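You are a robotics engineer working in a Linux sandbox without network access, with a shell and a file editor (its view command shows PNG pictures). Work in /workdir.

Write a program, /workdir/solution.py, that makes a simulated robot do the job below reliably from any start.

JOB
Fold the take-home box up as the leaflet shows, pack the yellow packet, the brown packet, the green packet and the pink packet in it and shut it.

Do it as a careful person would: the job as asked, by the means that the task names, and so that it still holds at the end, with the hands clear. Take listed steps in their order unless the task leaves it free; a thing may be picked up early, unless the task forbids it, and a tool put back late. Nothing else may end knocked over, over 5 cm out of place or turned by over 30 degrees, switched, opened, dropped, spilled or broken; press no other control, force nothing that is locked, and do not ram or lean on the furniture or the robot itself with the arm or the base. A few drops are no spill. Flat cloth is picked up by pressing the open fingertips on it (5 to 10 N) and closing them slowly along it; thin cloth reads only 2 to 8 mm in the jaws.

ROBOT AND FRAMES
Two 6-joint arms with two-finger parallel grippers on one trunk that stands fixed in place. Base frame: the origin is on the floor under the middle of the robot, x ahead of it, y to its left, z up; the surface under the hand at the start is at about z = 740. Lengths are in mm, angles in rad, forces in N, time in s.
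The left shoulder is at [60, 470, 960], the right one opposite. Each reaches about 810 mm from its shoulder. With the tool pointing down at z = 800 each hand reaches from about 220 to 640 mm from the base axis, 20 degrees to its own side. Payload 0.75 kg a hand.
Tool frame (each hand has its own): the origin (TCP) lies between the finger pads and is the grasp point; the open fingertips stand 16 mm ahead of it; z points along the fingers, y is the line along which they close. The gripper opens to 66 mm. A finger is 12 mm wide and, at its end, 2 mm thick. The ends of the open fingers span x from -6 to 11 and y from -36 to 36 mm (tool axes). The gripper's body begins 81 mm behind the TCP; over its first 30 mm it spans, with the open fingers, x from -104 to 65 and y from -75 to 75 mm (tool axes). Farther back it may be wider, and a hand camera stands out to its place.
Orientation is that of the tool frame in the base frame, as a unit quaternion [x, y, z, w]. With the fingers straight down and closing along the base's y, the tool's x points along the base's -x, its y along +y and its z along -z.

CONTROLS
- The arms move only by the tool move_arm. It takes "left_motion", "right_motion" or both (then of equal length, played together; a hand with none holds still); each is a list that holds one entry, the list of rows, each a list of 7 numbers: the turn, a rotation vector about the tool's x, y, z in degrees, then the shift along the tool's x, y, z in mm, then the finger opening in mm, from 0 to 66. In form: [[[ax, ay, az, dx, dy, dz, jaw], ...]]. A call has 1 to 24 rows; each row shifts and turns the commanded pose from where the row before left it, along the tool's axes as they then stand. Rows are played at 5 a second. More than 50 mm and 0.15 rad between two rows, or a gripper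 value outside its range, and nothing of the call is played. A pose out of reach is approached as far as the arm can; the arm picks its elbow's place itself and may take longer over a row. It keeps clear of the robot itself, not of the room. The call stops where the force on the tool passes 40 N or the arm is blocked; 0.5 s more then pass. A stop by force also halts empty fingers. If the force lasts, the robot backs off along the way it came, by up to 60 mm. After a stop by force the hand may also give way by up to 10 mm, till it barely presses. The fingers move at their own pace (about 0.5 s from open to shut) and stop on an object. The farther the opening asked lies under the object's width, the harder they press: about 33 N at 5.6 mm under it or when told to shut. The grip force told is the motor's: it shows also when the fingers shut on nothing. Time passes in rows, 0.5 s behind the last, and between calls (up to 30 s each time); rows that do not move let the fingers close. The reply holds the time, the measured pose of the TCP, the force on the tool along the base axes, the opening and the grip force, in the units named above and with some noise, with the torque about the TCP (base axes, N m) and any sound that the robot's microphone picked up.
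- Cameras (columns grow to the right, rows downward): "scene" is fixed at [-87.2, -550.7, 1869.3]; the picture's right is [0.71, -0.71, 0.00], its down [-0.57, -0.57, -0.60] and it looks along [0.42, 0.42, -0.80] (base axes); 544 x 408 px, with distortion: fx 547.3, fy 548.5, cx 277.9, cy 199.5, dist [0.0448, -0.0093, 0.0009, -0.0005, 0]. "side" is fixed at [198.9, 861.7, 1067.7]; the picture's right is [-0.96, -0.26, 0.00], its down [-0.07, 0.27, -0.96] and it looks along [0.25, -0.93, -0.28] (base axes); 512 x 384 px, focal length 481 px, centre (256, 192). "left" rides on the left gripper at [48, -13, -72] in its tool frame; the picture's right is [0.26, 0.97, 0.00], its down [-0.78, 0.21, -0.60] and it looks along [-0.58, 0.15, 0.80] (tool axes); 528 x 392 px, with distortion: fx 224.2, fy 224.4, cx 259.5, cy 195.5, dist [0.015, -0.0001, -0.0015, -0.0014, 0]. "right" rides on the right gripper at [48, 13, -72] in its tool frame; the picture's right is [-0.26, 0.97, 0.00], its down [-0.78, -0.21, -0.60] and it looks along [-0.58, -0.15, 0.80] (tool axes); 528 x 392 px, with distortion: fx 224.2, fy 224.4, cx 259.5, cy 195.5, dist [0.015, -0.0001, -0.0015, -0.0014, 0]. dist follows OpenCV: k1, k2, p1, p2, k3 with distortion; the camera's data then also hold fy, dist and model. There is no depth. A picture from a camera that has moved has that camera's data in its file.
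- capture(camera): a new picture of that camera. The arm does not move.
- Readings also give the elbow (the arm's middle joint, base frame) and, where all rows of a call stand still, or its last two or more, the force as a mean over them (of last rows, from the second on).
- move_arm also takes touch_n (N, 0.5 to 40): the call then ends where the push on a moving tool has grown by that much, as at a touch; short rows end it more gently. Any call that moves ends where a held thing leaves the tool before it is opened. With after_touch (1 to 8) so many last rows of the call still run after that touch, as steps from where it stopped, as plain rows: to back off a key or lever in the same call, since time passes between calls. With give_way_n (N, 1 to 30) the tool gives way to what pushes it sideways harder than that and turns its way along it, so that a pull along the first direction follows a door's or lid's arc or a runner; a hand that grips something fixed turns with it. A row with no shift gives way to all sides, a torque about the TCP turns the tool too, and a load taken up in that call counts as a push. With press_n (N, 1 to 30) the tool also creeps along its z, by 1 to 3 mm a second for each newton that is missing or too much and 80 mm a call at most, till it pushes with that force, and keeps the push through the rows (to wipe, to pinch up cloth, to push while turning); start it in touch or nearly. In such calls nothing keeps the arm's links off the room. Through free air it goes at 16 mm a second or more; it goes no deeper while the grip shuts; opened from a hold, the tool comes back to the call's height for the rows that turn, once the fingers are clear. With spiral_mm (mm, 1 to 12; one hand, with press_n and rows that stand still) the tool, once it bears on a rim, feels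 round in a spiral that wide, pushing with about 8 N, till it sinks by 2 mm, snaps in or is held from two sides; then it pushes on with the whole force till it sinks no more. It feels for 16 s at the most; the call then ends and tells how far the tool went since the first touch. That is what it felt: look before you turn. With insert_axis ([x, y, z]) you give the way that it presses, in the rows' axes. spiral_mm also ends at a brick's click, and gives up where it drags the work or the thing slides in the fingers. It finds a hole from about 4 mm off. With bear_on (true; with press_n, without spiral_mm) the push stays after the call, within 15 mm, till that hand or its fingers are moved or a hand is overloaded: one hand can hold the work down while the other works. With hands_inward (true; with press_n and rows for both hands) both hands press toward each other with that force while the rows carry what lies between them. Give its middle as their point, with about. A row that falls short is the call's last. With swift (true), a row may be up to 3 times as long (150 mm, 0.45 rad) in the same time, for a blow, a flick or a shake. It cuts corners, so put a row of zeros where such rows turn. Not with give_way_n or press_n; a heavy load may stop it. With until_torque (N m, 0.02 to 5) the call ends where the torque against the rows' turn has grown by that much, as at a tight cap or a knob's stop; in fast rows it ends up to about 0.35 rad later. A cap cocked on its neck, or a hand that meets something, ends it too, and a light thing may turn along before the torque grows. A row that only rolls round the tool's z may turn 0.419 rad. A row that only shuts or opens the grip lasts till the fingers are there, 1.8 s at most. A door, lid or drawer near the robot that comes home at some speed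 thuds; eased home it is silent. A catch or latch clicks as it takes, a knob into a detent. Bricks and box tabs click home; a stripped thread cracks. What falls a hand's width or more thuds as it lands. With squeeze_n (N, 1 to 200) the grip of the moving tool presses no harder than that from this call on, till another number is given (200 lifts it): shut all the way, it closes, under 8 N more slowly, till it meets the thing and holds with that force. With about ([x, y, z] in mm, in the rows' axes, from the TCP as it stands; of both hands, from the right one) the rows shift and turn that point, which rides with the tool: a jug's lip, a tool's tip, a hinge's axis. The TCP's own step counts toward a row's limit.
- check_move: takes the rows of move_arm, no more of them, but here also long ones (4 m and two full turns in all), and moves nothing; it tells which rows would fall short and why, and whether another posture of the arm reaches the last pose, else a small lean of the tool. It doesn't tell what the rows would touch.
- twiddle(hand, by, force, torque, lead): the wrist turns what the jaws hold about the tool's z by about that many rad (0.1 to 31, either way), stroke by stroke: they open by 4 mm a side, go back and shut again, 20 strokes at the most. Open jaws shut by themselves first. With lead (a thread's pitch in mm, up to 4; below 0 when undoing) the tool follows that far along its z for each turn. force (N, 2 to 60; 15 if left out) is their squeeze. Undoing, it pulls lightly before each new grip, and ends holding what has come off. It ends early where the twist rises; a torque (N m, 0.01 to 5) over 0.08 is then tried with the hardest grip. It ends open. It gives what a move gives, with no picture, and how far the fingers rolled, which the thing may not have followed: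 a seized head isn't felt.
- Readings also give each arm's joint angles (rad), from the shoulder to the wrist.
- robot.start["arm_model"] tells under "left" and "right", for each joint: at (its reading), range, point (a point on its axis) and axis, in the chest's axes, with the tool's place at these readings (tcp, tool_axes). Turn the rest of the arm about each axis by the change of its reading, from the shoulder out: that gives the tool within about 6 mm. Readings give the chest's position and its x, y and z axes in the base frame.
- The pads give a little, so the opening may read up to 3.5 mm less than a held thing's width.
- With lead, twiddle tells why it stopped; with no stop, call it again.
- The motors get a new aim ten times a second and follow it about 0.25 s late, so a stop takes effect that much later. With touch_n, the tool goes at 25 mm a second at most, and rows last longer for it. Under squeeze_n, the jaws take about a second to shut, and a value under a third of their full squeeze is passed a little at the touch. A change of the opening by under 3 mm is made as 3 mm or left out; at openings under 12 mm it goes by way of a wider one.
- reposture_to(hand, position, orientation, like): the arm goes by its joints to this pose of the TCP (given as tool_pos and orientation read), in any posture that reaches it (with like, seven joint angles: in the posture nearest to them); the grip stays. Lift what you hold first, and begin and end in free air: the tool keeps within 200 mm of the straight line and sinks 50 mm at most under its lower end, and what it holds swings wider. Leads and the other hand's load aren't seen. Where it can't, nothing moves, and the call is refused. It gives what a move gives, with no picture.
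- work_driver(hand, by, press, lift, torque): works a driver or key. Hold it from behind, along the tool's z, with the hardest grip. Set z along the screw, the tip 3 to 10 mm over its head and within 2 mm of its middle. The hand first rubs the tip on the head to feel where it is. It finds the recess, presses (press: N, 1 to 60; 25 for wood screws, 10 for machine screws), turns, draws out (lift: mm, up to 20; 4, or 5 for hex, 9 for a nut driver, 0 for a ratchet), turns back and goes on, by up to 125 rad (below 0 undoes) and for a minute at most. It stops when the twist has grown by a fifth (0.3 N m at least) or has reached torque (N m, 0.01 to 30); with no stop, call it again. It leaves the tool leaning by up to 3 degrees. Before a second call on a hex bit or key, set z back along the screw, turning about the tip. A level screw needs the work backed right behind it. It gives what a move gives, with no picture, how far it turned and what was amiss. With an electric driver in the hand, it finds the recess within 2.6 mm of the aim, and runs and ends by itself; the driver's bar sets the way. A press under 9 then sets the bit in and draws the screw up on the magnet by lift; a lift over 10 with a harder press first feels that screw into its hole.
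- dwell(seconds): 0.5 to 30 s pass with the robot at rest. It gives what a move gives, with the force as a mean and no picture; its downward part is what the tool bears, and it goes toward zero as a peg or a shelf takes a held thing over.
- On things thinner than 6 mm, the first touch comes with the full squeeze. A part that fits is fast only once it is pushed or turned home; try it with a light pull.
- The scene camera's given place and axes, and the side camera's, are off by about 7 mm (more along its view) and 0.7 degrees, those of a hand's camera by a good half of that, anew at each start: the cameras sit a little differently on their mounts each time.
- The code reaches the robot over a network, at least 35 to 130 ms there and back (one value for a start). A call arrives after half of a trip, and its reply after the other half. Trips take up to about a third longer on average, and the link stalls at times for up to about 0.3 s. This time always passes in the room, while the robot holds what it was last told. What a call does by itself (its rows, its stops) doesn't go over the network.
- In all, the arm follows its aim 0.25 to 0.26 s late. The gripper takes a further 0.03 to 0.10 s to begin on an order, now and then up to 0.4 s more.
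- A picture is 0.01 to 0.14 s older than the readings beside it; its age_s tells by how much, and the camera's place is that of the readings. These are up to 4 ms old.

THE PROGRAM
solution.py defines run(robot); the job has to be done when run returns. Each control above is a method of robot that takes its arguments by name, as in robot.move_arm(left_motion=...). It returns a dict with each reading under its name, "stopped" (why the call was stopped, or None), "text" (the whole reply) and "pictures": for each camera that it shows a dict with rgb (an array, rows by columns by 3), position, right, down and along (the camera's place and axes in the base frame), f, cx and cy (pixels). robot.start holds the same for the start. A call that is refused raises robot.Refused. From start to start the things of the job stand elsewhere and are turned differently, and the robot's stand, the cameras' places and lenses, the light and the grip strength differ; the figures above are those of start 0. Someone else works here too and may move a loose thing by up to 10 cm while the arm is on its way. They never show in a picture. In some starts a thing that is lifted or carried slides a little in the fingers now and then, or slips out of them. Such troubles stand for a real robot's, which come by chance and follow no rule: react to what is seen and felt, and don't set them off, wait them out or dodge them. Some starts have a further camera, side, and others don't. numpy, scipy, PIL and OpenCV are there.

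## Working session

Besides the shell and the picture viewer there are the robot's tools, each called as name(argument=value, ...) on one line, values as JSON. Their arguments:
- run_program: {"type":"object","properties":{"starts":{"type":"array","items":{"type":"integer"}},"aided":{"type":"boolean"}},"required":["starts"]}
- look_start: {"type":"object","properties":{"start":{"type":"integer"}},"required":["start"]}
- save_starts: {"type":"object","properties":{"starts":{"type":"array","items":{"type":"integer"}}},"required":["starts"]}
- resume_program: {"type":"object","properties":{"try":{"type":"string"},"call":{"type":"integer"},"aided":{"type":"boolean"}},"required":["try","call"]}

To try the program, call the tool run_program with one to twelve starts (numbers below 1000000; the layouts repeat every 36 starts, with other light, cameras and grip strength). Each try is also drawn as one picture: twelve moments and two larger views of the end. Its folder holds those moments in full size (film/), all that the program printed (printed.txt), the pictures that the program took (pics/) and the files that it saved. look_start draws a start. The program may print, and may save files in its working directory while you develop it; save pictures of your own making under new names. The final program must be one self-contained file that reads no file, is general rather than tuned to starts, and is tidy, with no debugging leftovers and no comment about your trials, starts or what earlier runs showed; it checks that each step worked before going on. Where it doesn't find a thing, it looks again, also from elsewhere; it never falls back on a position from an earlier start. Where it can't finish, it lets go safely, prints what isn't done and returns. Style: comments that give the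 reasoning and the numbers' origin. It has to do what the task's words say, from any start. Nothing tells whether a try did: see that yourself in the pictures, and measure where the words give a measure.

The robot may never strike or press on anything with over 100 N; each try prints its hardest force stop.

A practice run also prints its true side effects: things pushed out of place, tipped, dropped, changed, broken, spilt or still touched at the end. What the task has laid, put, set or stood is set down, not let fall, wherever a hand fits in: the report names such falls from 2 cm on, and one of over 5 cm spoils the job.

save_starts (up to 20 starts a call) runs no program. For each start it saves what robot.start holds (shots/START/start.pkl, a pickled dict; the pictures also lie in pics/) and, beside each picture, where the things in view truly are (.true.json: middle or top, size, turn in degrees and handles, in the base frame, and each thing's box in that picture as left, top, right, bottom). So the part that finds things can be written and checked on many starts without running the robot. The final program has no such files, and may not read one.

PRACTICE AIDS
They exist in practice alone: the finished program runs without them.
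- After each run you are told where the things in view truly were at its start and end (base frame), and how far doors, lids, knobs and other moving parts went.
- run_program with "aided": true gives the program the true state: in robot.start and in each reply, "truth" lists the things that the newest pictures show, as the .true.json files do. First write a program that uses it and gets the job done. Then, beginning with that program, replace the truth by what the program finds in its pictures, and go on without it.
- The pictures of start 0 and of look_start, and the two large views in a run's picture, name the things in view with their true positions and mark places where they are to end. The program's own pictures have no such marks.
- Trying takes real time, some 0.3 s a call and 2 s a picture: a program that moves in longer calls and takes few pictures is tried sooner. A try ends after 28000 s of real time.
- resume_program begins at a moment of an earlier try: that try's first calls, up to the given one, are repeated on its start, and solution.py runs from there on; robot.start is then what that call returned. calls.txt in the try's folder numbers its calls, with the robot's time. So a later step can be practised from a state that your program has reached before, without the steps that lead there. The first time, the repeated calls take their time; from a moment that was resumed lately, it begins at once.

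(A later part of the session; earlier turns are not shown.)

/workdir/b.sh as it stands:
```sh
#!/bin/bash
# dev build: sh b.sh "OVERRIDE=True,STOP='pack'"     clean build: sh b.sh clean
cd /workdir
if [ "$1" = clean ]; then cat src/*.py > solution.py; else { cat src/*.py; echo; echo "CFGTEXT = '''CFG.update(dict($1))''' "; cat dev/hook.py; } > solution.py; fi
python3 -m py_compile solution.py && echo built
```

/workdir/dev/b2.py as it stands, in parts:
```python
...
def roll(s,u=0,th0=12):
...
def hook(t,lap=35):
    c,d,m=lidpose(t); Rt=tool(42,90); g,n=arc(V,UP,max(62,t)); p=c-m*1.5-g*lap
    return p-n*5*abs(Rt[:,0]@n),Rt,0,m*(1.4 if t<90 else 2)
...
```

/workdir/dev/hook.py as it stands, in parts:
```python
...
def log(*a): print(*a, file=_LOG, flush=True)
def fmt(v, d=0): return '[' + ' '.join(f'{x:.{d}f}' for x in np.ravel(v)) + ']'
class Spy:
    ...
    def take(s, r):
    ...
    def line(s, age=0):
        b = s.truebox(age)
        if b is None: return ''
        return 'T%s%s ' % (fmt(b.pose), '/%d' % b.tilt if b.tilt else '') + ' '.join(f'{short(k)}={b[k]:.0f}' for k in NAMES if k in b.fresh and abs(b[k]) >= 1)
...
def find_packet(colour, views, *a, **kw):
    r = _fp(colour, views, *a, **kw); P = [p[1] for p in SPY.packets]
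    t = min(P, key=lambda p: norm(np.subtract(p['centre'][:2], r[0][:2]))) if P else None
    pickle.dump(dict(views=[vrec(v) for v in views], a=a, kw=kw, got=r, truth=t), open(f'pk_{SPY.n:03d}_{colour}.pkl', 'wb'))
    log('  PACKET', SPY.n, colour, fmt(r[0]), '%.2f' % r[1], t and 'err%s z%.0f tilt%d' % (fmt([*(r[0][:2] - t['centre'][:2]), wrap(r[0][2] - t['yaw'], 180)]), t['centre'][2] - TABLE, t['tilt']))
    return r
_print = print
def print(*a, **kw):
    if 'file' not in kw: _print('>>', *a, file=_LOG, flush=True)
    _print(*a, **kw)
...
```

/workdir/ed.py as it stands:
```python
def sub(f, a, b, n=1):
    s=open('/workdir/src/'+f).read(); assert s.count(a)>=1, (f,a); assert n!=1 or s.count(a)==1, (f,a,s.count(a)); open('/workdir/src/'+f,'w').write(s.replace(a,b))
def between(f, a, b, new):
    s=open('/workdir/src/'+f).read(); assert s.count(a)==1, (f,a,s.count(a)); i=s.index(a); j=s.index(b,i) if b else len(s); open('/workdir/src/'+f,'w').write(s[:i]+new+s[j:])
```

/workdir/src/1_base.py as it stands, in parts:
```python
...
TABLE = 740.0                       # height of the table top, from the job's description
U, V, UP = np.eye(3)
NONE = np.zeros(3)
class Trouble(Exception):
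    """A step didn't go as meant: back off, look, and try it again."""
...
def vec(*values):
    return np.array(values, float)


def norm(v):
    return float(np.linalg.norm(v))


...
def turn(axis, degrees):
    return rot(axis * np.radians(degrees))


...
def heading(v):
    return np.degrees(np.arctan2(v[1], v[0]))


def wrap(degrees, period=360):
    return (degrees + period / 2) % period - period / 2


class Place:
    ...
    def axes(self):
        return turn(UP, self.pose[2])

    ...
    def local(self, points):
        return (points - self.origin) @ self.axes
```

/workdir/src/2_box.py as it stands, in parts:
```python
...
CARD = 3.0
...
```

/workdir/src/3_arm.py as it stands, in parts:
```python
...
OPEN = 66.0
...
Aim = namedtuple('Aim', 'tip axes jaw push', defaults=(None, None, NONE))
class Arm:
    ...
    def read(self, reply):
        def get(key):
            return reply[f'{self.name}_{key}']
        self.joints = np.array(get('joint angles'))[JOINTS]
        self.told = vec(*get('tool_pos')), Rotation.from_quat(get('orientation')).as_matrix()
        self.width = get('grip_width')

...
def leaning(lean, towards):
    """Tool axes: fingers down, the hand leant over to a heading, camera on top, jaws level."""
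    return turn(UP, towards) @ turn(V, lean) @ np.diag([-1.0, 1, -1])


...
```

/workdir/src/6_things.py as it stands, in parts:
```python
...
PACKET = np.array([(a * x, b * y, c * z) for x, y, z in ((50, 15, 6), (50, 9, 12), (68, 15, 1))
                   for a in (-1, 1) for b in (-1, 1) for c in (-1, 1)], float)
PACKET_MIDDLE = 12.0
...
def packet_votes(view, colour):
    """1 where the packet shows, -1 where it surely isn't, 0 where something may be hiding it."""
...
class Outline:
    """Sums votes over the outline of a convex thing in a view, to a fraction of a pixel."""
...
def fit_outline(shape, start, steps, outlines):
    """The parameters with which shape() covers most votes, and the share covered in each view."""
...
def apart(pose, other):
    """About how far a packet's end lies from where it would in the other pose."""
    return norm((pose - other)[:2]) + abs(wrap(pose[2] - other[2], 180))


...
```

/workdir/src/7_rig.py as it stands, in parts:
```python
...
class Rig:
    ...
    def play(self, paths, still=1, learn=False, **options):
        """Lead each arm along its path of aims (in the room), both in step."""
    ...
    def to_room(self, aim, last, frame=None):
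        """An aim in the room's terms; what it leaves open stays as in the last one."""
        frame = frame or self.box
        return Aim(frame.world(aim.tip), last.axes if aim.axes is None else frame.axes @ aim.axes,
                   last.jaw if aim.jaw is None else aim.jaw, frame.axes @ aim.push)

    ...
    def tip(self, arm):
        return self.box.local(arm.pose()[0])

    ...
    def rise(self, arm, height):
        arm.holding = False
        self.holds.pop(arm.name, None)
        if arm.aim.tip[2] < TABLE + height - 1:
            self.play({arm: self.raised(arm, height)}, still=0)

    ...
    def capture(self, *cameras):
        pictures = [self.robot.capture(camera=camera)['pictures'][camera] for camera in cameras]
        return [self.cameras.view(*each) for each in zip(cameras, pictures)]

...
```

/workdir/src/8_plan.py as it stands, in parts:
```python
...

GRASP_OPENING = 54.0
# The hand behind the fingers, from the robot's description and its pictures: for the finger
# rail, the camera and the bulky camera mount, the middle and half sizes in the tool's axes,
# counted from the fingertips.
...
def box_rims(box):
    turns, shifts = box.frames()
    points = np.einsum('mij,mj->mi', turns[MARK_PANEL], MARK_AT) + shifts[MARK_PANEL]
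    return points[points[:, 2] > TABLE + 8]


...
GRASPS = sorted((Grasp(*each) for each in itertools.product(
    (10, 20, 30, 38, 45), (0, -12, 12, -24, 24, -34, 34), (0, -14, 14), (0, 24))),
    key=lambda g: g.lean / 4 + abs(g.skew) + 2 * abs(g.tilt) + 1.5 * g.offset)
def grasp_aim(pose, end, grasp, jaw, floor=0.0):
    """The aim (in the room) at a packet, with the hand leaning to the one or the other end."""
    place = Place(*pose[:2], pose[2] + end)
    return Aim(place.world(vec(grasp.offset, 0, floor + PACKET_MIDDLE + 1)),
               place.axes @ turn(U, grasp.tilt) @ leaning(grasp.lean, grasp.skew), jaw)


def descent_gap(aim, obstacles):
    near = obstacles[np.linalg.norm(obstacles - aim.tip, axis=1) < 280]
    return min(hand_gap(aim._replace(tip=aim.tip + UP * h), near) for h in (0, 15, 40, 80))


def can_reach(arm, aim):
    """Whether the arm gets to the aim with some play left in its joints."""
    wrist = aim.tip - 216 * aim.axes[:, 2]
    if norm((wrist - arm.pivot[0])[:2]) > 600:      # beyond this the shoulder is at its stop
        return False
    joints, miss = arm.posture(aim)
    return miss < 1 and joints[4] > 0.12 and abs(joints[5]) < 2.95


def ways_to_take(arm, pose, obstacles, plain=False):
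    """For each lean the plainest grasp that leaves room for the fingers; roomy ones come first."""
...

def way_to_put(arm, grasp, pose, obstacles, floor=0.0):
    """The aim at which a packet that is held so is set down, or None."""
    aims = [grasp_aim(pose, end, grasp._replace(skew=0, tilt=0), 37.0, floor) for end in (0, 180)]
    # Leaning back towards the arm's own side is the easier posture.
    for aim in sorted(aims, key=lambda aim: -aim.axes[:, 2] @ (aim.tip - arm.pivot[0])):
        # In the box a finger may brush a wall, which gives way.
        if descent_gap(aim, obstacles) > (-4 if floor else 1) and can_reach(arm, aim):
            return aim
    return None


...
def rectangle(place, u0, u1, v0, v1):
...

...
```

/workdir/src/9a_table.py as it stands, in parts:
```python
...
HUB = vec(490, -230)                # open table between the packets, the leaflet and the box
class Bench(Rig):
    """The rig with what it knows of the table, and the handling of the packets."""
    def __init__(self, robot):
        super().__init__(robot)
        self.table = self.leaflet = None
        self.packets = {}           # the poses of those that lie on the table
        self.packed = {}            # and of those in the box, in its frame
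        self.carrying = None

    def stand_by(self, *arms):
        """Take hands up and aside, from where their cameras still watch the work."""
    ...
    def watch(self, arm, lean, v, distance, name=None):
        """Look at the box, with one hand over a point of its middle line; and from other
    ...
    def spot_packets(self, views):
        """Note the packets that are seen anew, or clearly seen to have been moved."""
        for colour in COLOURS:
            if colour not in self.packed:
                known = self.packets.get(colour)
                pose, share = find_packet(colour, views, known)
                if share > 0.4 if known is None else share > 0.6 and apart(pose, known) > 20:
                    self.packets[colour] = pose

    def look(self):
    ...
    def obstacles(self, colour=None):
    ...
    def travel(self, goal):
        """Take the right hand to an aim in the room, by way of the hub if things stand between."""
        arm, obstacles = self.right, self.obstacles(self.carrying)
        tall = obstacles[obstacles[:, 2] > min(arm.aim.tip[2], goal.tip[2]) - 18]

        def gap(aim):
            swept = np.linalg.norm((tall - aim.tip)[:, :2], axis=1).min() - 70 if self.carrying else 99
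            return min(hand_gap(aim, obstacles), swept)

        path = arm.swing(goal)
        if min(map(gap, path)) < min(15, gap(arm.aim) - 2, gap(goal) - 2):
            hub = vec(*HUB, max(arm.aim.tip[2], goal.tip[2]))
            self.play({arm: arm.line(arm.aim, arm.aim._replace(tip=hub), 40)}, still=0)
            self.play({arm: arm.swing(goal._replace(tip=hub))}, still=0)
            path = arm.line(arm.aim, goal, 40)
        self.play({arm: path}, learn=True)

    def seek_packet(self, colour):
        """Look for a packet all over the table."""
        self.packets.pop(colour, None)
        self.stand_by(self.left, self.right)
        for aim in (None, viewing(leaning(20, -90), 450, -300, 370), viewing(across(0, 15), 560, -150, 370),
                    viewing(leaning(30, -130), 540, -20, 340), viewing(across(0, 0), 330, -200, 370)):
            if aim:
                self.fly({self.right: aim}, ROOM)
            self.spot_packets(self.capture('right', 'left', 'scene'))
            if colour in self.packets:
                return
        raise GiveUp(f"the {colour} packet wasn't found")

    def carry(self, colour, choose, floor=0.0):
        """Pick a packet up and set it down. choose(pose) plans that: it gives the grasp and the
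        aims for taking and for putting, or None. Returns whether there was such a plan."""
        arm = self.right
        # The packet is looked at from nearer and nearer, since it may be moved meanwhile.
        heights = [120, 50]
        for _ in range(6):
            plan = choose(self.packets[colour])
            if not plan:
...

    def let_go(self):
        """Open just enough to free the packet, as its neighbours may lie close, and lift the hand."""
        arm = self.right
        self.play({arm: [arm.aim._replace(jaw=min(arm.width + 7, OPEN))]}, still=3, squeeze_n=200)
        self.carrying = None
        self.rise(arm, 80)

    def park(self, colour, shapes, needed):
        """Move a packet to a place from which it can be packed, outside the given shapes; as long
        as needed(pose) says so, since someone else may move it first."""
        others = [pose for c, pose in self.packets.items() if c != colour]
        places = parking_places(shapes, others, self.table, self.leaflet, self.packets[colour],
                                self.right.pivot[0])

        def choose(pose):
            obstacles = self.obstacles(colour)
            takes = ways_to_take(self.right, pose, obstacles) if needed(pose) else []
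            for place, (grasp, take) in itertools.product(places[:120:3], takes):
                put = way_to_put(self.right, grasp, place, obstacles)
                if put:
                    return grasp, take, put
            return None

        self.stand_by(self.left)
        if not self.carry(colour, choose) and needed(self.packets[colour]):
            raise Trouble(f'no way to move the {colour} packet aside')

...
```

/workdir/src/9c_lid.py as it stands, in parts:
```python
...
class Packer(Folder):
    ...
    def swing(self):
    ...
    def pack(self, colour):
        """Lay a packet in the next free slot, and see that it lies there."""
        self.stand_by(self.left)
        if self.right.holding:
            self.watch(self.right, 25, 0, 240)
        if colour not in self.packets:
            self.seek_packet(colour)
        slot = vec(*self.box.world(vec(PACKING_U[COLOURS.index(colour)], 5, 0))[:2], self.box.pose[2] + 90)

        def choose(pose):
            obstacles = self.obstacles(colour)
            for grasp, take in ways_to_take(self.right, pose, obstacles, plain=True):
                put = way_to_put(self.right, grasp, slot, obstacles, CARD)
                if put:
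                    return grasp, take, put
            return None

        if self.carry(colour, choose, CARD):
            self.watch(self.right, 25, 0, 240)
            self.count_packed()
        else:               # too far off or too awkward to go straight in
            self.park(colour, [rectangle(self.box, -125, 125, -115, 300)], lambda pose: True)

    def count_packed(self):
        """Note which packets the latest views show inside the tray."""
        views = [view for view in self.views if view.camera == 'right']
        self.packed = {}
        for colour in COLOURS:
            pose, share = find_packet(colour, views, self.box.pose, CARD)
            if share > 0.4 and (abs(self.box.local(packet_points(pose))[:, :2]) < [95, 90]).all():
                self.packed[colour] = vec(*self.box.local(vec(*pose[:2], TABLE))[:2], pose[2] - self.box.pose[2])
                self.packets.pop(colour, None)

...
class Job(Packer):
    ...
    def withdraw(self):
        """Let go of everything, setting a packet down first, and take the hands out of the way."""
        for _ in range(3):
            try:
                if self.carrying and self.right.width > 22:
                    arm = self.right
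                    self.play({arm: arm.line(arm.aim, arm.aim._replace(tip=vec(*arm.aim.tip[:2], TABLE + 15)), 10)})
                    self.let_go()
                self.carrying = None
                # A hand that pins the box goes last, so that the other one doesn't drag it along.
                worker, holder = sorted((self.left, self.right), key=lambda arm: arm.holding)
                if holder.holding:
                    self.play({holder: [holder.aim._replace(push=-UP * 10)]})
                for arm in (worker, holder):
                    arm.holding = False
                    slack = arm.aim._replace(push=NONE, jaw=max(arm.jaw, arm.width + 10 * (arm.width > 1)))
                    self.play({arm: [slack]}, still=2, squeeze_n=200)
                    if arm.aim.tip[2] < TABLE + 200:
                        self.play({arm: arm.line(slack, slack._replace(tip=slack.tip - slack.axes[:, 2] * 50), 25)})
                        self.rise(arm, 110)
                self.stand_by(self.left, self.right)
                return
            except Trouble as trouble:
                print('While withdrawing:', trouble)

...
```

```bash
cd /workdir && cat > /tmp/e.py <<'EOF'
from ed import sub, between
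sub('9a_table.py', "        self.carrying = None\n\n    def stand_by", "        self.carrying = self.grasp = None       # the colour in the right hand, and how it is held\n\n    def stand_by")
sub('9a_table.py', "            if colour not in self.packed:\n                known", "            if colour not in self.packed and colour != self.carrying:\n                known")
between('9a_table.py', "        path = arm.swing(goal)\n", "    def seek_packet", '''        def lead(path, **options):
            # A turning hand tilts the packet, whose low end has to keep its height all the same.
            dips = [max(aim.tip[2] - self.load(*aim[:2])[:, 2].min() - 14, 0) if self.carrying else 0 for aim in path]
            self.play({arm: [aim._replace(tip=aim.tip + UP * dip) for aim, dip in zip(path, dips)]}, **options)

        path = arm.swing(goal)
        if min(map(gap, path)) < min(15, gap(arm.aim) - 2, gap(goal) - 2):
            hub = vec(*HUB, max(arm.aim.tip[2], goal.tip[2]))
            lead(arm.line(arm.aim, arm.aim._replace(tip=hub), 40), still=0)
            lead(arm.swing(goal._replace(tip=hub)), still=0)
            path = arm.line(arm.aim, goal, 40)
        lead(path, learn=True)

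    def load(self, tip, axes, slip=NONE):
        """The carried packet's corners, after it has slid along, up and pitched in the fingers."""
        level = axes @ leaning(self.grasp.lean, 0).T
        return (PACKET @ turn(V, slip[2]).T + vec(slip[0] - self.grasp.offset, 0, slip[1] - 1)) @ level.T + tip

''')
between('9a_table.py', "    def carry(self", "    def let_go", '''    def pick(self, colour, choose):
        """Pick a packet up. choose(pose) plans that: it gives the grasp and the aims for taking
        and for putting, or None. Returns the aim for putting, if there was such a plan."""
        arm = self.right
        # The packet is looked at from nearer and nearer, since it may be moved meanwhile.
        backs = [70, 0]
        for _ in range(7):
            plan = choose(self.packets[colour])
            if not plan:
                return None
            self.grasp, take, put = plan
            if not backs:
                break
            self.rise(arm, 63 if norm((take.tip - arm.aim.tip)[:2]) < 60 else 110)
            self.travel(take._replace(tip=take.tip + UP * 50 - take.axes[:, 2] * backs[0], jaw=OPEN))
            pose, share = find_packet(colour, self.capture('right'), self.packets[colour])
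            off = apart(pose, self.packets[colour])
            if share < (0.2 if off < 15 else 0.4):
                self.seek_packet(colour)
                backs = [70, 0]
            else:
                self.packets[colour] = pose
                backs = backs[1:] if off < 15 else [70, 0]
        else:
            raise Trouble(f"the {colour} packet doesn't keep still")
        self.travel(take._replace(tip=take.tip + UP * 30))
        self.play({arm: arm.line(arm.aim, take, 12)})
        # 5 N hold the 16 g packet safely and stay under what dents or cracks food.
        self.play({arm: [take._replace(jaw=0.0)]}, still=5, squeeze_n=5)
        self.carrying = colour
        self.check_grip()
        return put._replace(jaw=0.0)

    def bring(self, put):
        """Carry the packet to above an aim: over other packets and, once it stands, the tray."""
        height = 78 if self.box['front wall'] > 5 else 52
        self.rise(self.right, height)
        self.travel(put._replace(tip=vec(*put.tip[:2], TABLE + height)))
        self.check_grip()

    def set_down(self, put):
        """Lower the packet, allowing for how far it has slid along between the fingers."""
        arm, colour = self.right, self.carrying
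        view, = self.capture('right')
        slip, share = fit_outline(lambda x: self.load(*arm.pose(), x), NONE, vec(4, 3, 6),
                                  [Outline(view, packet_votes(view, colour))])
        self.slip = slip, share
        along = put.axes @ leaning(self.grasp.lean, 0)[0]
        lowest = put._replace(tip=put.tip + UP - along * slip[0] * (share[0] > 0.5))
        self.play({arm: arm.line(arm.aim, lowest._replace(tip=lowest.tip + UP * 30), 20)}, learn=True)
        self.play({arm: arm.line(arm.aim, lowest, 8)})
        self.check_grip()
        self.let_go()
        self.packets[colour] = vec(*(put.tip - along * self.grasp.offset)[:2], heading(along))

    def check_grip(self):
        if not 22 < self.right.width < 42:
            raise Trouble(f'the {self.carrying} packet is not in the hand')

''')
sub('9a_table.py', """        if not self.carry(colour, choose) and needed(self.packets[colour]):
            raise""", """        put = self.pick(colour, choose)
        if put:
            self.bring(put)
            self.set_down(put)
        elif needed(self.packets[colour]):
            raise""")
sub('9a_table.py', "way_to_put(self.right, grasp, place, obstacles)", "way_to_put(self.right, grasp, take, place, obstacles)")
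sub('9c_lid.py', "way_to_put(self.right, grasp, slot, obstacles, CARD)", "way_to_put(self.right, grasp, take, slot, obstacles, CARD)")
between('9c_lid.py', "        if self.carry(colour, choose, CARD):", "    def count_packed", '''        put = self.pick(colour, choose)
        if not put:         # too far off or too awkward to go straight in
            self.park(colour, [rectangle(self.box, -125, 125, -115, 300)], lambda pose: True)
            return
        inside = Aim(self.box.local(put.tip), self.box.axes.T @ put.axes)
        for _ in range(3):  # the box may be moved while the packet is on its way
            self.bring(put)
            self.look()
            put, before = self.to_room(inside, put), put
            if norm(put.tip - before.tip) + 60 * norm(put.axes - before.axes) < 10:
                break
        self.set_down(put)
        self.watch(self.right, 25, 0, 240)
        self.count_packed()

''')
between('8_plan.py', "def way_to_put", "        # In the box a finger", '''def way_to_put(arm, grasp, take, pose, obstacles, floor=0.0):
    """The aim at which a packet that was taken so is set down with the least turning, or None."""
    aims = [grasp_aim(pose, end, grasp._replace(skew=0, tilt=0), 37.0, floor) for end in (0, 180)]
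    for aim in sorted(aims, key=lambda aim: abs(roll(arm, aim) - roll(arm, take))):
''')
sub('8_plan.py', "def can_reach", '''def roll(arm, aim):
    """About how far the wrist is turned from the middle of its range."""
    return wrap(heading(aim.axes[:, 1]) - 90 - heading(aim.tip - arm.pivot[0]))


def can_reach''')
EOF
python3 /tmp/e.py; python3 - <<'EOF'
s=open('/workdir/dev/hook.py').read()
s=s.replace("_print = print\n","""_sd = Bench.let_go
def sd(self):
    log('  SLIP', SPY.n, *[fmt(x, 2) for x in getattr(self, 'slip', ())], self.grasp); _sd(self)
Bench.let_go = sd
_print = print
""",1)
open('/workdir/dev/hook.py','w').write(s)
EOF
sh b.sh "RUN='058_start7',CALL=389,MAX=3"
```

```text
built
```

resume_program(try="058_start7", call=389, aided=true)

```text
start 7: the program ran to its end; ended at 754 s after 95 calls; force stops 0; side effects: none; picture: runs/060_start7/film.png
truly, at the start (base frame, mm): take-home box middle [417.0, 167.0, 742.0], turned -12.0 degrees; packet middle [335.0, -136.0, 752.0], turned -76.0 degrees; take-home box inside top [418.0, 169.0, 743.0], turned -12.0 degrees; packet middle [462.0, -149.0, 752.0], turned 65.0 degrees; packet middle [558.0, -37.0, 752.0], turned 87.0 degrees; packet middle [603.0, -203.0, 752.0], turned 3.0 degrees; take-home box left front ear middle [284.0, 83.0, 742.0], turned to -0.0 degrees (shut 90.0, open 0.0); take-home box left side middle [307.0, 191.0, 742.0], turned to -0.0 degrees (shut 90.0, open 0.0); take-home box front wall middle [395.0, 61.0, 742.0], turned to -0.0 degrees (shut 90.0, open 0.0); take-home box inner wall middle [385.0, 13.0, 742.0], turned to 0.0 degrees (shut 90.0, open 0.0); take-home box wall top middle [390.0, 37.0, 742.0], turned to 0.0 degrees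 (shut 90.0, open 0.0); take-home box left back ear middle [329.0, 296.0, 742.0], turned to 0.0 degrees (shut 90.0, open 0.0); take-home box right front ear middle [505.0, 36.0, 742.0], turned to -0.0 degrees (shut 90.0, open 0.0); take-home box back wall middle [440.0, 273.0, 742.0], turned to -0.1 degrees (shut 90.0, open 0.0); take-home box right side middle [528.0, 144.0, 742.0], turned to -0.0 degrees (shut 90.0, open 0.0); take-home box left lid wing middle [360.0, 398.0, 741.0], turned to 0.0 degrees (shut 90.0, open 0.0)
truly, at the end (base frame, mm): take-home box middle [391.0, -72.0, 741.0], turned 1.0 degrees; packet middle [446.0, -71.0, 755.0], turned 90.0 degrees; take-home box inside top [391.0, -71.0, 743.0], turned 1.0 degrees; packet middle [410.0, -67.0, 755.0], turned -89.0 degrees; packet middle [554.0, 51.0, 752.0], turned 64.0 degrees; packet middle [603.0, -203.0, 752.0], turned 3.0 degrees; take-home box lid flap middle [388.0, 157.0, 903.0], turned to 54.7 degrees (shut 90.0, open 0.0); take-home box wall top middle [393.0, -156.0, 785.0], turned to 80.9 degrees (shut 90.0, open 0.0); take-home box front wall middle [393.0, -159.0, 763.0], turned to 89.4 degrees (shut 90.0, open 0.0); take-home box inner wall middle [393.0, -152.0, 764.0], turned to 98.0 degrees (shut 90.0, open 0.0); take-home box lid middle [389.0, 104.0, 828.0], turned to 5.7 degrees (shut 90.0, open 0.0); take-home box left lid wing middle [302.0, 93.0, 841.0], turned to 90.4 degrees (shut 90.0, open 0.0); take-home box right lid wing middle [474.0, 95.0, 841.0], turned to 97.4 degrees (shut 90.0, open 0.0); take-home box right side middle [483.0, -71.0, 763.0], turned to 89.9 degrees (shut 90.0, open 0.0); take-home box left side middle [300.0, -74.0, 763.0], turned to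 89.9 degrees (shut 90.0, open 0.0); take-home box right back ear middle [457.0, 14.0, 763.0], turned to 85.6 degrees (shut 90.0, open 0.0)
truly, parts that move: take-home box left front ear turns from 90 (shut) to 0 (open) degrees: -0 at the start, -0 to -0 on the way, -0 at the end; take-home box left side turns from 90 (shut) to 0 (open) degrees: -0 at the start, -0 to 89.9 on the way, 89.9 at the end; take-home box front wall turns from 90 (shut) to 0 (open) degrees: -0 at the start, -0 to 89.4 on the way, 89.4 at the end; take-home box inner wall turns from 90 (shut) to 0 (open) degrees: 0 at the start, 0 to 98 on the way, 98 at the end; take-home box wall top turns from 90 (shut) to 0 (open) degrees: 0 at the start, 0 to 80.9 on the way, 80.9 at the end; take-home box left back ear turns from 90 (shut) to 0 (open) degrees: 0 at the start, 0 to 85.8 on the way, 85.8 at the end; take-home box right front ear turns from 90 (shut) to 0 (open) degrees: -0 at the start, -0 to 89.6 on the way, 89.6 at the end; take-home box back wall turns from 90 (shut) to 0 (open) degrees: -0.1 at the start, -0.1 to 40.3 on the way, 40.1 at the end
Trouble when trying to pack the green packet: the green packet is not in the hand
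Trouble when trying to pack the green packet: the green packet is not in the hand
Trouble when trying to pack the green packet: no way to move the green packet aside
too many
STOPPED by hook
calls 484 t753 steps 32 last: pack the green packet | T[391 -72 1] ns=90 nfe=90 nbe=86 fs=90 ffe=90 fbe=86 fw=89 wt=81 iw=98 bw=40 l=6 nwg=90 fwg=97 fl=55
```

```bash
cd /workdir && python3 lg.py 060_start7 389 490 | grep -v "PACKET.*pink" | cut -c1-170
```

```text
STEP call 389 t635 pack the yellow packet 
390 t636 stand_by:1303 R[-1 5 2]d[-2 -1 -4]F[0 0 15]w0 T[392 -72 1] ns=90 nbe=86 fs=90 fbe=86 wt=81 iw=98 bw=40 l=6 nwg=90 fl=55 
391 t638 watch:1311 R[1 5 72]d[-1 -1 -3]F[-1 1 -3]w0 T[391 -72 1] fwg=97 
392 t639 watch:1312 R[-2 -44 133]d[-2 -1 -5]F[-1 1 -3]w66   
  LOOK 395 q=0.64 [391.4 -73.9 0.7] err[0.4 -1.9 -0.2] ns=94(90) nfe=86? nbe=86 fs=89 ffe=82? fbe=85 fw=92 wt=97(81)* iw=96 bw=45(40) nwg=89 fwg=96? fl=56
  PACKET 395 yellow [610 -139 19] 0.96 err[-2 -2 4] z12 tilt0
  PACKET 395 brown [442 -218 14] 0.68 err[1 0 -0] z12 tilt0
  PACKET 395 green [559 -39 86] 0.96 err[1 -2 -1] z12 tilt0
396 t646 lead:1399 R[122 -63 135]d[-72 13 6]F[-6 -4 -1]w66  fw=89 
397 t650 lead:1399 R[196 -75 131]d[1 1 2]F[-6 -4 -1]w66   
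  PACKET 398 yellow [612 -138 16] 0.83 err[0 -1 1] z12 tilt0
399 t651 lead:1399 R[220 -66 65]d[0 1 2]F[-7 -5 1]w66  ffe=90 
  PACKET 400 yellow [611 -140 16] 0.76 err[-1 -3 1] z12 tilt0
401 t652 lead:1399 R[219 -69 42]d[1 0 -1]F[2 1 2]w54   
402 t654 pick:1453 R[216 -68 11]d[-2 1 -2]F[-2 -1 2]w54   
403 t656 pick:1455 R[216 -68 11]d[-2 1 -2]F[2 1 -2]w30   
404 t657 bring:1463 R[217 -69 76]d[-2 0 -2]F[-1 -1 -2]w28   P[-4 -4 0]/1/0
405 t663 lead:1399 R[115 -22 103]d[58 -27 25]F[7 5 -1]w28   P[-2 4 -2]/31/-7
406 t667 lead:1399 R[56 4 76]d[-1 -1 -2]F[5 4 -3]w28   P[-6 -2 -0]/1/0
  LOOK 409 q=0.60 [391.8 -74.3 0.8] err[0.8 -2.3 -0.1] wt=97(81)*
  PACKET 409 brown [445 -216 14] 0.55 err[4 2 0] z12 tilt0
  PACKET 409 green [558 -34 86] 0.95 err[0 3 -1] z12 tilt0
411 t669 set_down:1476 R[56 -3 49]d[-1 0 2]F[0 0 2]w28   P[-6 -1 0]/1/0
412 t670 set_down:1477 R[55 -3 15]d[-2 -1 -2]F[-2 -2 1]w28   P[-5 -1 1]/1/0
  SLIP 412 [-7.17 -4.40 -3.78] [0.59] Grasp(lean=20, skew=0, tilt=0, offset=0)
413 t672 let_go:1489 R[59 0 20]d[2 3 3]F[3 2 -2]w36   P[-2 -5 -5]/0/0
414 t673 let_go:1491 R[58 -3 78]d[1 -1 -2]F[-1 0 -3]w36   
415 t675 watch:1312 R[1 -43 138]d[1 0 0]F[5 4 -1]w66   
  LOOK 418 q=0.63 [391.5 -74.5 0.7] err[0.5 -2.5 -0.2] wt=97(81)*
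  PACKET 418 yellow [447 -72 90] 0.68 err[1 -1 0] z15 tilt0
  PACKET 418 brown [443 -218 13] 0.73 err[2 -0 -1] z12 tilt0
  PACKET 418 green [559 -38 86] 0.96 err[1 -1 -1] z12 tilt0
  PACKET 418 yellow [447 -71 90] 0.66 err[1 -0 0] z15 tilt0
  PACKET 418 brown [443 -216 14] 0.49 err[2 2 -0] z12 tilt0
  PACKET 418 green [557 -40 86] 0.42 err[-1 -3 -1] z12 tilt0
STEP call 418 t675 pack the brown packet 
419 t680 lead:1399 R[59 -146 133]d[1 -1 1]F[-6 -3 0]w66   
  PACKET 420 brown [441 -220 14] 0.81 err[0 -2 0] z12 tilt0
421 t681 lead:1399 R[47 -143 63]d[-1 3 0]F[1 1 2]w66   
  PACKET 422 brown [439 -220 14] 0.78 err[-2 -2 -0] z12 tilt0
423 t682 lead:1399 R[46 -148 43]d[1 -2 0]F[1 1 2]w54   
424 t684 pick:1453 R[45 -145 13]d[0 1 0]F[1 1 1]w54   
425 t686 pick:1455 R[46 -147 13]d[1 -1 0]F[2 1 0]w28   
426 t688 bring:1463 R[44 -147 77]d[-1 -1 -1]F[0 0 -3]w28   P[2 2 -1]/0/0
427 t691 lead:1399 R[21 4 80]d[2 -1 2]F[-5 -8 0]w28   P[3 0 -1]/1/0
  LOOK 430 q=0.76 [391.2 -74.6 0.7] err[0.2 -2.6 -0.1] wt=97(81)*
  PACKET 430 green [557 -37 85] 0.96 err[-1 0 -2] z12 tilt0
432 t693 set_down:1476 R[20 4 46]d[1 0 -1]F[1 1 1]w28   P[3 0 -0]/1/0
433 t694 set_down:1477 R[19 4 18]d[0 0 1]F[1 1 1]w28   P[3 0 0]/0/0
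  SLIP 433 [0.81 -2.46 1.66] [0.58] Grasp(lean=10, skew=0, tilt=0, offset=0)
434 t696 let_go:1489 R[19 4 17]d[0 0 0]F[-5 -6 2]w35   P[3 1 -2]/0/0
435 t697 let_go:1491 R[19 5 78]d[0 1 -2]F[0 -1 -3]w35   
436 t703 watch:1312 R[0 -40 134]d[0 2 -4]F[5 3 -1]w62   
437 t704 watch:1312 R[-1 -42 138]d[-1 0 -1]F[5 4 -1]w66   
  LOOK 440 q=0.64 [391.2 -74.5 0.7] err[0.2 -2.5 -0.3] wt=97(81)*
  PACKET 440 brown [411 -68 91] 0.87 err[1 -1 -0] z15 tilt0
  PACKET 440 green [559 -39 86] 0.95 err[1 -2 -1] z12 tilt0
  PACKET 440 yellow [445 -69 90] 0.72 err[-1 2 0] z15 tilt0
  PACKET 440 brown [412 -69 91] 0.84 err[2 -2 -0] z15 tilt0
  PACKET 440 green [557 -40 86] 0.42 err[-1 -3 -1] z12 tilt0
STEP call 440 t704 pack the green packet 
441 t707 lead:1399 R[162 -2 122]d[-2 -1 -1]F[-7 -4 0]w66   
  PACKET 442 green [560 -40 87] 0.93 err[2 -3 0] z12 tilt0
443 t708 lead:1399 R[171 33 62]d[2 1 -1]F[-9 -6 1]w66   
  PACKET 444 green [560 -40 87] 0.88 err[2 -3 -0] z12 tilt0
445 t710 lead:1399 R[169 34 45]d[0 1 2]F[2 1 1]w54   
446 t711 pick:1453 R[170 34 15]d[1 1 2]F[-3 -2 2]w54   
447 t713 pick:1455 R[171 34 19]d[2 1 6]F[-3 -2 -2]w24   
448 t715 bring:1463 R[170 32 77]d[1 -1 -1]F[1 2 -2]w0   P[-3 -0 -65]/0/0
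449 t717 lead:1399 R[-19 8 78]d[0 3 0]F[4 4 -2]w0   P[1 38 -63]/0/0
>> Trouble when trying to pack the green packet: the green packet is not in the hand
450 t719 withdraw:2129    
451 t720 withdraw:2129 R[-19 5 79]d[0 0 1]F[4 4 -1]w0   
452 t721 withdraw:2131 R[-19 -21 120]d[0 -1 -1]F[4 4 -2]w0   
453 t723 stand_by:1303    
  LOOK 456 q=0.63 [391.9 -73.8 0.8] err[0.9 -1.8 -0.0] fw=88 wt=96(81)*
  PACKET 456 green [561 -36 86] 0.98 err[-0 2 -1] z12 tilt0
STEP call 456 t723 pack the green packet 
457 t726 lead:1399 R[165 0 127]d[-2 3 3]F[-8 -5 0]w66   
  PACKET 458 green [563 -41 87] 0.94 err[2 -3 -0] z12 tilt0
459 t728 lead:1399 R[172 33 64]d[1 2 1]F[-8 -5 0]w66   
  PACKET 460 green [552 13 87] 0.78 err[2 -3 0] z12 tilt0
461 t730 lead:1399 R[150 48 122]d[1 -1 0]F[9 6 -2]w66   
  PACKET 462 green [546 46 87] 0.94 err[2 -2 0] z12 tilt0
463 t732 lead:1399 R[142 57 121]d[0 -1 -1]F[8 7 -2]w66   
  PACKET 464 green [547 46 87] 0.93 err[3 -2 0] z12 tilt0
465 t734 lead:1399 R[153 94 63]d[-2 1 0]F[-7 -6 1]w66   
  PACKET 466 green [546 46 87] 0.89 err[2 -2 0] z12 tilt0
467 t736 lead:1399 R[156 95 44]d[1 1 1]F[2 2 3]w66   
468 t737 pick:1453 R[154 95 13]d[-1 1 0]F[-7 -4 2]w66   
469 t739 pick:1455 R[154 92 10]d[0 -2 -3]F[7 6 -2]w42   
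>> Trouble when trying to pack the green packet: the green packet is not in the hand
470 t740 withdraw:2119 R[153 94 13]d[-2 0 -2]F[-2 0 -2]w31   P[-29 -10 0]/3/11
  SLIP 470 [0.81 -2.46 1.66] [0.58] Grasp(lean=38, skew=-34, tilt=-14, offset=24)
471 t742 let_go:1489 R[154 94 15]d[0 0 0]F[1 1 0]w38   P[-28 -10 -3]/0/11
472 t743 let_go:1491 R[153 93 77]d[-1 -1 -3]F[-1 -1 -2]w38   
473 t744 withdraw:2129    
474 t745 withdraw:2129 R[154 93 78]d[-1 -1 -2]F[2 2 1]w48   
475 t747 withdraw:2131 R[145 68 121]d[0 0 -1]F[8 6 -1]w48   
476 t750 stand_by:1303    
  LOOK 479 q=0.63 [392.0 -73.8 0.8] err[1.0 -1.8 -0.0] wt=96(81)*
  PACKET 479 green [554 51 64] 0.97 err[0 0 -0] z12 tilt0
STEP call 479 t750 pack the green packet 
>> Trouble when trying to pack the green packet: no way to move the green packet aside
480 t752 withdraw:2129    
481 t753 withdraw:2129    
  LOOK 484 q=0.63 [391.9 -73.9 0.8] err[0.9 -1.9 0.0] wt=96(81)*
  PACKET 484 green [554 51 64] 0.97 err[0 0 -0] z12 tilt0
STEP call 484 t753 pack the green packet 
>> too many
>> STOPPED by hook
>> calls 484 t753 steps 32 last: pack the green packet | T[391 -72 1] ns=90 nfe=90 nbe=86 fs=90 ffe=90 fbe=86 fw=89 wt=81 iw=98 bw=40 l=6 nwg=90 fwg=97 fl=55
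```

```bash
cd /workdir && cat >> lib.py <<'EOF'
def unplain(x):
    if type(x) is dict and '__c' in x:
        o = object.__new__(globals()[x['__c']]); o.__dict__.update({k: unplain(v) for k, v in x.items() if k != '__c'}); return o
    if type(x) is dict and '__t' in x: return globals()[x['__t']](*[unplain(v) for v in x['v']])
    if type(x) in (list, tuple): return type(x)(unplain(v) for v in x)
    if type(x) is dict: return {k: unplain(v) for k, v in x.items()}
    return x
def loadjob(run,n):
    d=pickle.load(open(f'/workdir/runs/{run}/job_{n:03d}.pkl','rb')); job=object.__new__(Job); job.__dict__.update(unplain(d['job'])); job.cameras.arms={'left':job.left,'right':job.right}; return job
EOF
cat > t22.py <<'EOF'
from lib import *
j=loadjob('060_start7',479); ob=j.obstacles('green'); p=j.packets['green']; print(p,j.leaflet,j.box.pose)
for arm in (j.right,j.left):
    print(arm.name,[ (g,round(descent_gap(a,ob))) for g,a in ways_to_take(arm,p,ob)])
for g in GRASPS:
  for end in (0,180):
    a=grasp_aim(p,end,g,54+abs(g.skew)/3)
    if can_reach(j.right,a) and g.tilt==0: print(g,end,round(descent_gap(a,ob)), round(descent_gap(a,box_rims(j.box))))
EOF
python3 t22.py
```

```text
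[554.13  51.13  63.97] [657.47 279.1    0.39] [392.   -73.83   0.79]
right []
left [(Grasp(lean=30, skew=24, tilt=0, offset=24), 13), (Grasp(lean=38, skew=24, tilt=0, offset=24), 13), (Grasp(lean=45, skew=24, tilt=0, offset=24), 13), (Grasp(lean=20, skew=0, tilt=-14, offset=24), 5), (Grasp(lean=10, skew=-12, tilt=-14, offset=24), 3)]
Grasp(lean=45, skew=0, tilt=0, offset=0) 180 -19 -19
Grasp(lean=38, skew=-12, tilt=0, offset=0) 180 -3 -3
Grasp(lean=45, skew=-12, tilt=0, offset=0) 180 -3 -3
Grasp(lean=38, skew=-24, tilt=0, offset=0) 180 -15 -15
Grasp(lean=45, skew=-24, tilt=0, offset=0) 180 -16 -16
Grasp(lean=30, skew=0, tilt=0, offset=24) 180 -2 -2
Grasp(lean=38, skew=-34, tilt=0, offset=0) 180 -13 -13
Grasp(lean=45, skew=-34, tilt=0, offset=0) 180 -16 -16
Grasp(lean=38, skew=0, tilt=0, offset=24) 180 -8 -8
Grasp(lean=45, skew=0, tilt=0, offset=24) 180 -14 -14
Grasp(lean=38, skew=-12, tilt=0, offset=24) 180 -5 -5
Grasp(lean=38, skew=12, tilt=0, offset=24) 180 -6 -6
Grasp(lean=45, skew=-12, tilt=0, offset=24) 180 -12 -12
Grasp(lean=45, skew=12, tilt=0, offset=24) 180 -11 -11
Grasp(lean=38, skew=-24, tilt=0, offset=24) 180 -4 -4
Grasp(lean=45, skew=-24, tilt=0, offset=24) 180 -5 -5
Grasp(lean=30, skew=-34, tilt=0, offset=24) 180 -16 -16
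Grasp(lean=38, skew=-34, tilt=0, offset=24) 180 -17 -17
Grasp(lean=45, skew=-34, tilt=0, offset=24) 180 -17 -17
```

```bash
cd /workdir && cat > /tmp/e.py <<'EOF'
from ed import sub, between
sub('8_plan.py', "floor + PACKET_MIDDLE + 1)),", "floor + GRASP_HEIGHT)),")
sub('8_plan.py', "GRASP_OPENING = 54.0\n", "GRASP_OPENING = 54.0\nGRASP_HEIGHT = 9.0                  # under the packet's middle: from its shoulders it would pop out\n")
sub('9a_table.py', "slip[0] - self.grasp.offset, 0, slip[1] - 1)) @ level.T + tip", "slip[0] - self.grasp.offset, 0, slip[1] + PACKET_MIDDLE - GRASP_HEIGHT)) @ level.T + tip")
sub('9a_table.py', "[:, 2].min() - 14, 0)", "[:, 2].min() - GRASP_HEIGHT - 1, 0)")
sub('9a_table.py', "height = 78 if self.box['front wall'] > 5 else 52\n        self.rise(self.right, height)\n", "height = 74 if self.box['front wall'] > 5 else 48\n        self.rise(self.right, height)\n        self.check_grip()\n")
sub('9a_table.py', "if not 22 < self.right.width < 42:", "if self.right.width < 22:")
sub('9a_table.py', "vec(*arm.aim.tip[:2], TABLE + 15)", "vec(*arm.aim.tip[:2], TABLE + 15)") if 0 else None
EOF
python3 /tmp/e.py; sh b.sh "RUN='060_start7',CALL=440,MAX=3"
```

```text
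built
```

resume_program(try="060_start7", call=440, aided=true)

```text
start 7: the program ran to its end; ended at 944 s after 131 calls; force stops 0; side effects: none; picture: runs/061_start7/film.png
truly, at the start (base frame, mm): take-home box middle [417.0, 167.0, 742.0], turned -12.0 degrees; packet middle [335.0, -136.0, 752.0], turned -76.0 degrees; take-home box inside top [418.0, 169.0, 743.0], turned -12.0 degrees; packet middle [462.0, -149.0, 752.0], turned 65.0 degrees; packet middle [558.0, -37.0, 752.0], turned 87.0 degrees; packet middle [603.0, -203.0, 752.0], turned 3.0 degrees; take-home box left front ear middle [284.0, 83.0, 742.0], turned to -0.0 degrees (shut 90.0, open 0.0); take-home box left side middle [307.0, 191.0, 742.0], turned to -0.0 degrees (shut 90.0, open 0.0); take-home box front wall middle [395.0, 61.0, 742.0], turned to -0.0 degrees (shut 90.0, open 0.0); take-home box inner wall middle [385.0, 13.0, 742.0], turned to 0.0 degrees (shut 90.0, open 0.0); take-home box wall top middle [390.0, 37.0, 742.0], turned to 0.0 degrees (shut 90.0, open 0.0); take-home box left back ear middle [329.0, 296.0, 742.0], turned to 0.0 degrees (shut 90.0, open 0.0); take-home box right front ear middle [505.0, 36.0, 742.0], turned to -0.0 degrees (shut 90.0, open 0.0); take-home box back wall middle [440.0, 273.0, 742.0], turned to -0.1 degrees (shut 90.0, open 0.0); take-home box right side middle [528.0, 144.0, 742.0], turned to -0.0 degrees (shut 90.0, open 0.0); take-home box left lid wing middle [360.0, 398.0, 741.0], turned to 0.0 degrees (shut 90.0, open 0.0)
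truly, at the end (base frame, mm): take-home box middle [388.0, -79.0, 741.0], turned 1.0 degrees; packet middle [443.0, -76.0, 755.0], turned 90.0 degrees; take-home box inside top [388.0, -77.0, 743.0], turned 1.0 degrees; packet middle [407.0, -73.0, 755.0], turned -89.0 degrees; packet middle [366.0, -75.0, 755.0], turned 92.0 degrees; packet middle [330.0, -76.0, 755.0], turned 90.0 degrees; take-home box wall top middle [389.0, -162.0, 785.0], turned to 81.0 degrees (shut 90.0, open 0.0); take-home box front wall middle [389.0, -166.0, 763.0], turned to 89.4 degrees (shut 90.0, open 0.0); take-home box inner wall middle [388.0, -159.0, 764.0], turned to 97.9 degrees (shut 90.0, open 0.0); take-home box lid flap middle [387.0, -22.0, 944.0], turned to 35.8 degrees (shut 90.0, open 0.0); take-home box right side middle [479.0, -78.0, 763.0], turned to 90.4 degrees (shut 90.0, open 0.0); take-home box left side middle [296.0, -80.0, 763.0], turned to 89.8 degrees (shut 90.0, open 0.0); take-home box lid middle [387.0, 13.0, 855.0], turned to 52.2 degrees (shut 90.0, open 0.0); take-home box left lid wing middle [300.0, -5.0, 853.0], turned to 90.3 degrees (shut 90.0, open 0.0); take-home box left back ear middle [319.0, 5.0, 763.0], turned to 86.8 degrees (shut 90.0, open 0.0); take-home box back wall middle [386.0, 21.0, 759.0], turned to 52.8 degrees (shut 90.0, open 0.0)
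truly, parts that move: take-home box left front ear turns from 90 (shut) to 0 (open) degrees: -0 at the start, -0 to -0 on the way, -0 at the end; take-home box left side turns from 90 (shut) to 0 (open) degrees: -0 at the start, -0 to 89.9 on the way, 89.8 at the end; take-home box front wall turns from 90 (shut) to 0 (open) degrees: -0 at the start, -0 to 89.4 on the way, 89.4 at the end; take-home box inner wall turns from 90 (shut) to 0 (open) degrees: 0 at the start, 0 to 98 on the way, 97.9 at the end; take-home box wall top turns from 90 (shut) to 0 (open) degrees: 0 at the start, 0 to 81 on the way, 81 at the end; take-home box left back ear turns from 90 (shut) to 0 (open) degrees: 0 at the start, 0 to 90 on the way, 86.8 at the end; take-home box right front ear turns from 90 (shut) to 0 (open) degrees: -0 at the start, -0 to 89.6 on the way, 89.6 at the end; take-home box back wall turns from 90 (shut) to 0 (open) degrees: -0.1 at the start, -0.1 to 90.6 on the way, 52.8 at the end
solution.py:1236: RuntimeWarning: overflow encountered in multiply
  self.distance = cv2.distanceTransform(free, cv2.DIST_L2, 5) * self.CELL
Trouble when trying to pack the pink packet: the pink packet is not in the hand
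The box is folded, packed and shut.
calls 571 t944 steps 34 last: None | T[388 -79 0] ns=90 nfe=90 nbe=87 fs=90 ffe=90 fbe=90 fw=89 wt=81 iw=98 bw=53 l=52 nwg=90 fwg=97 fl=36
```

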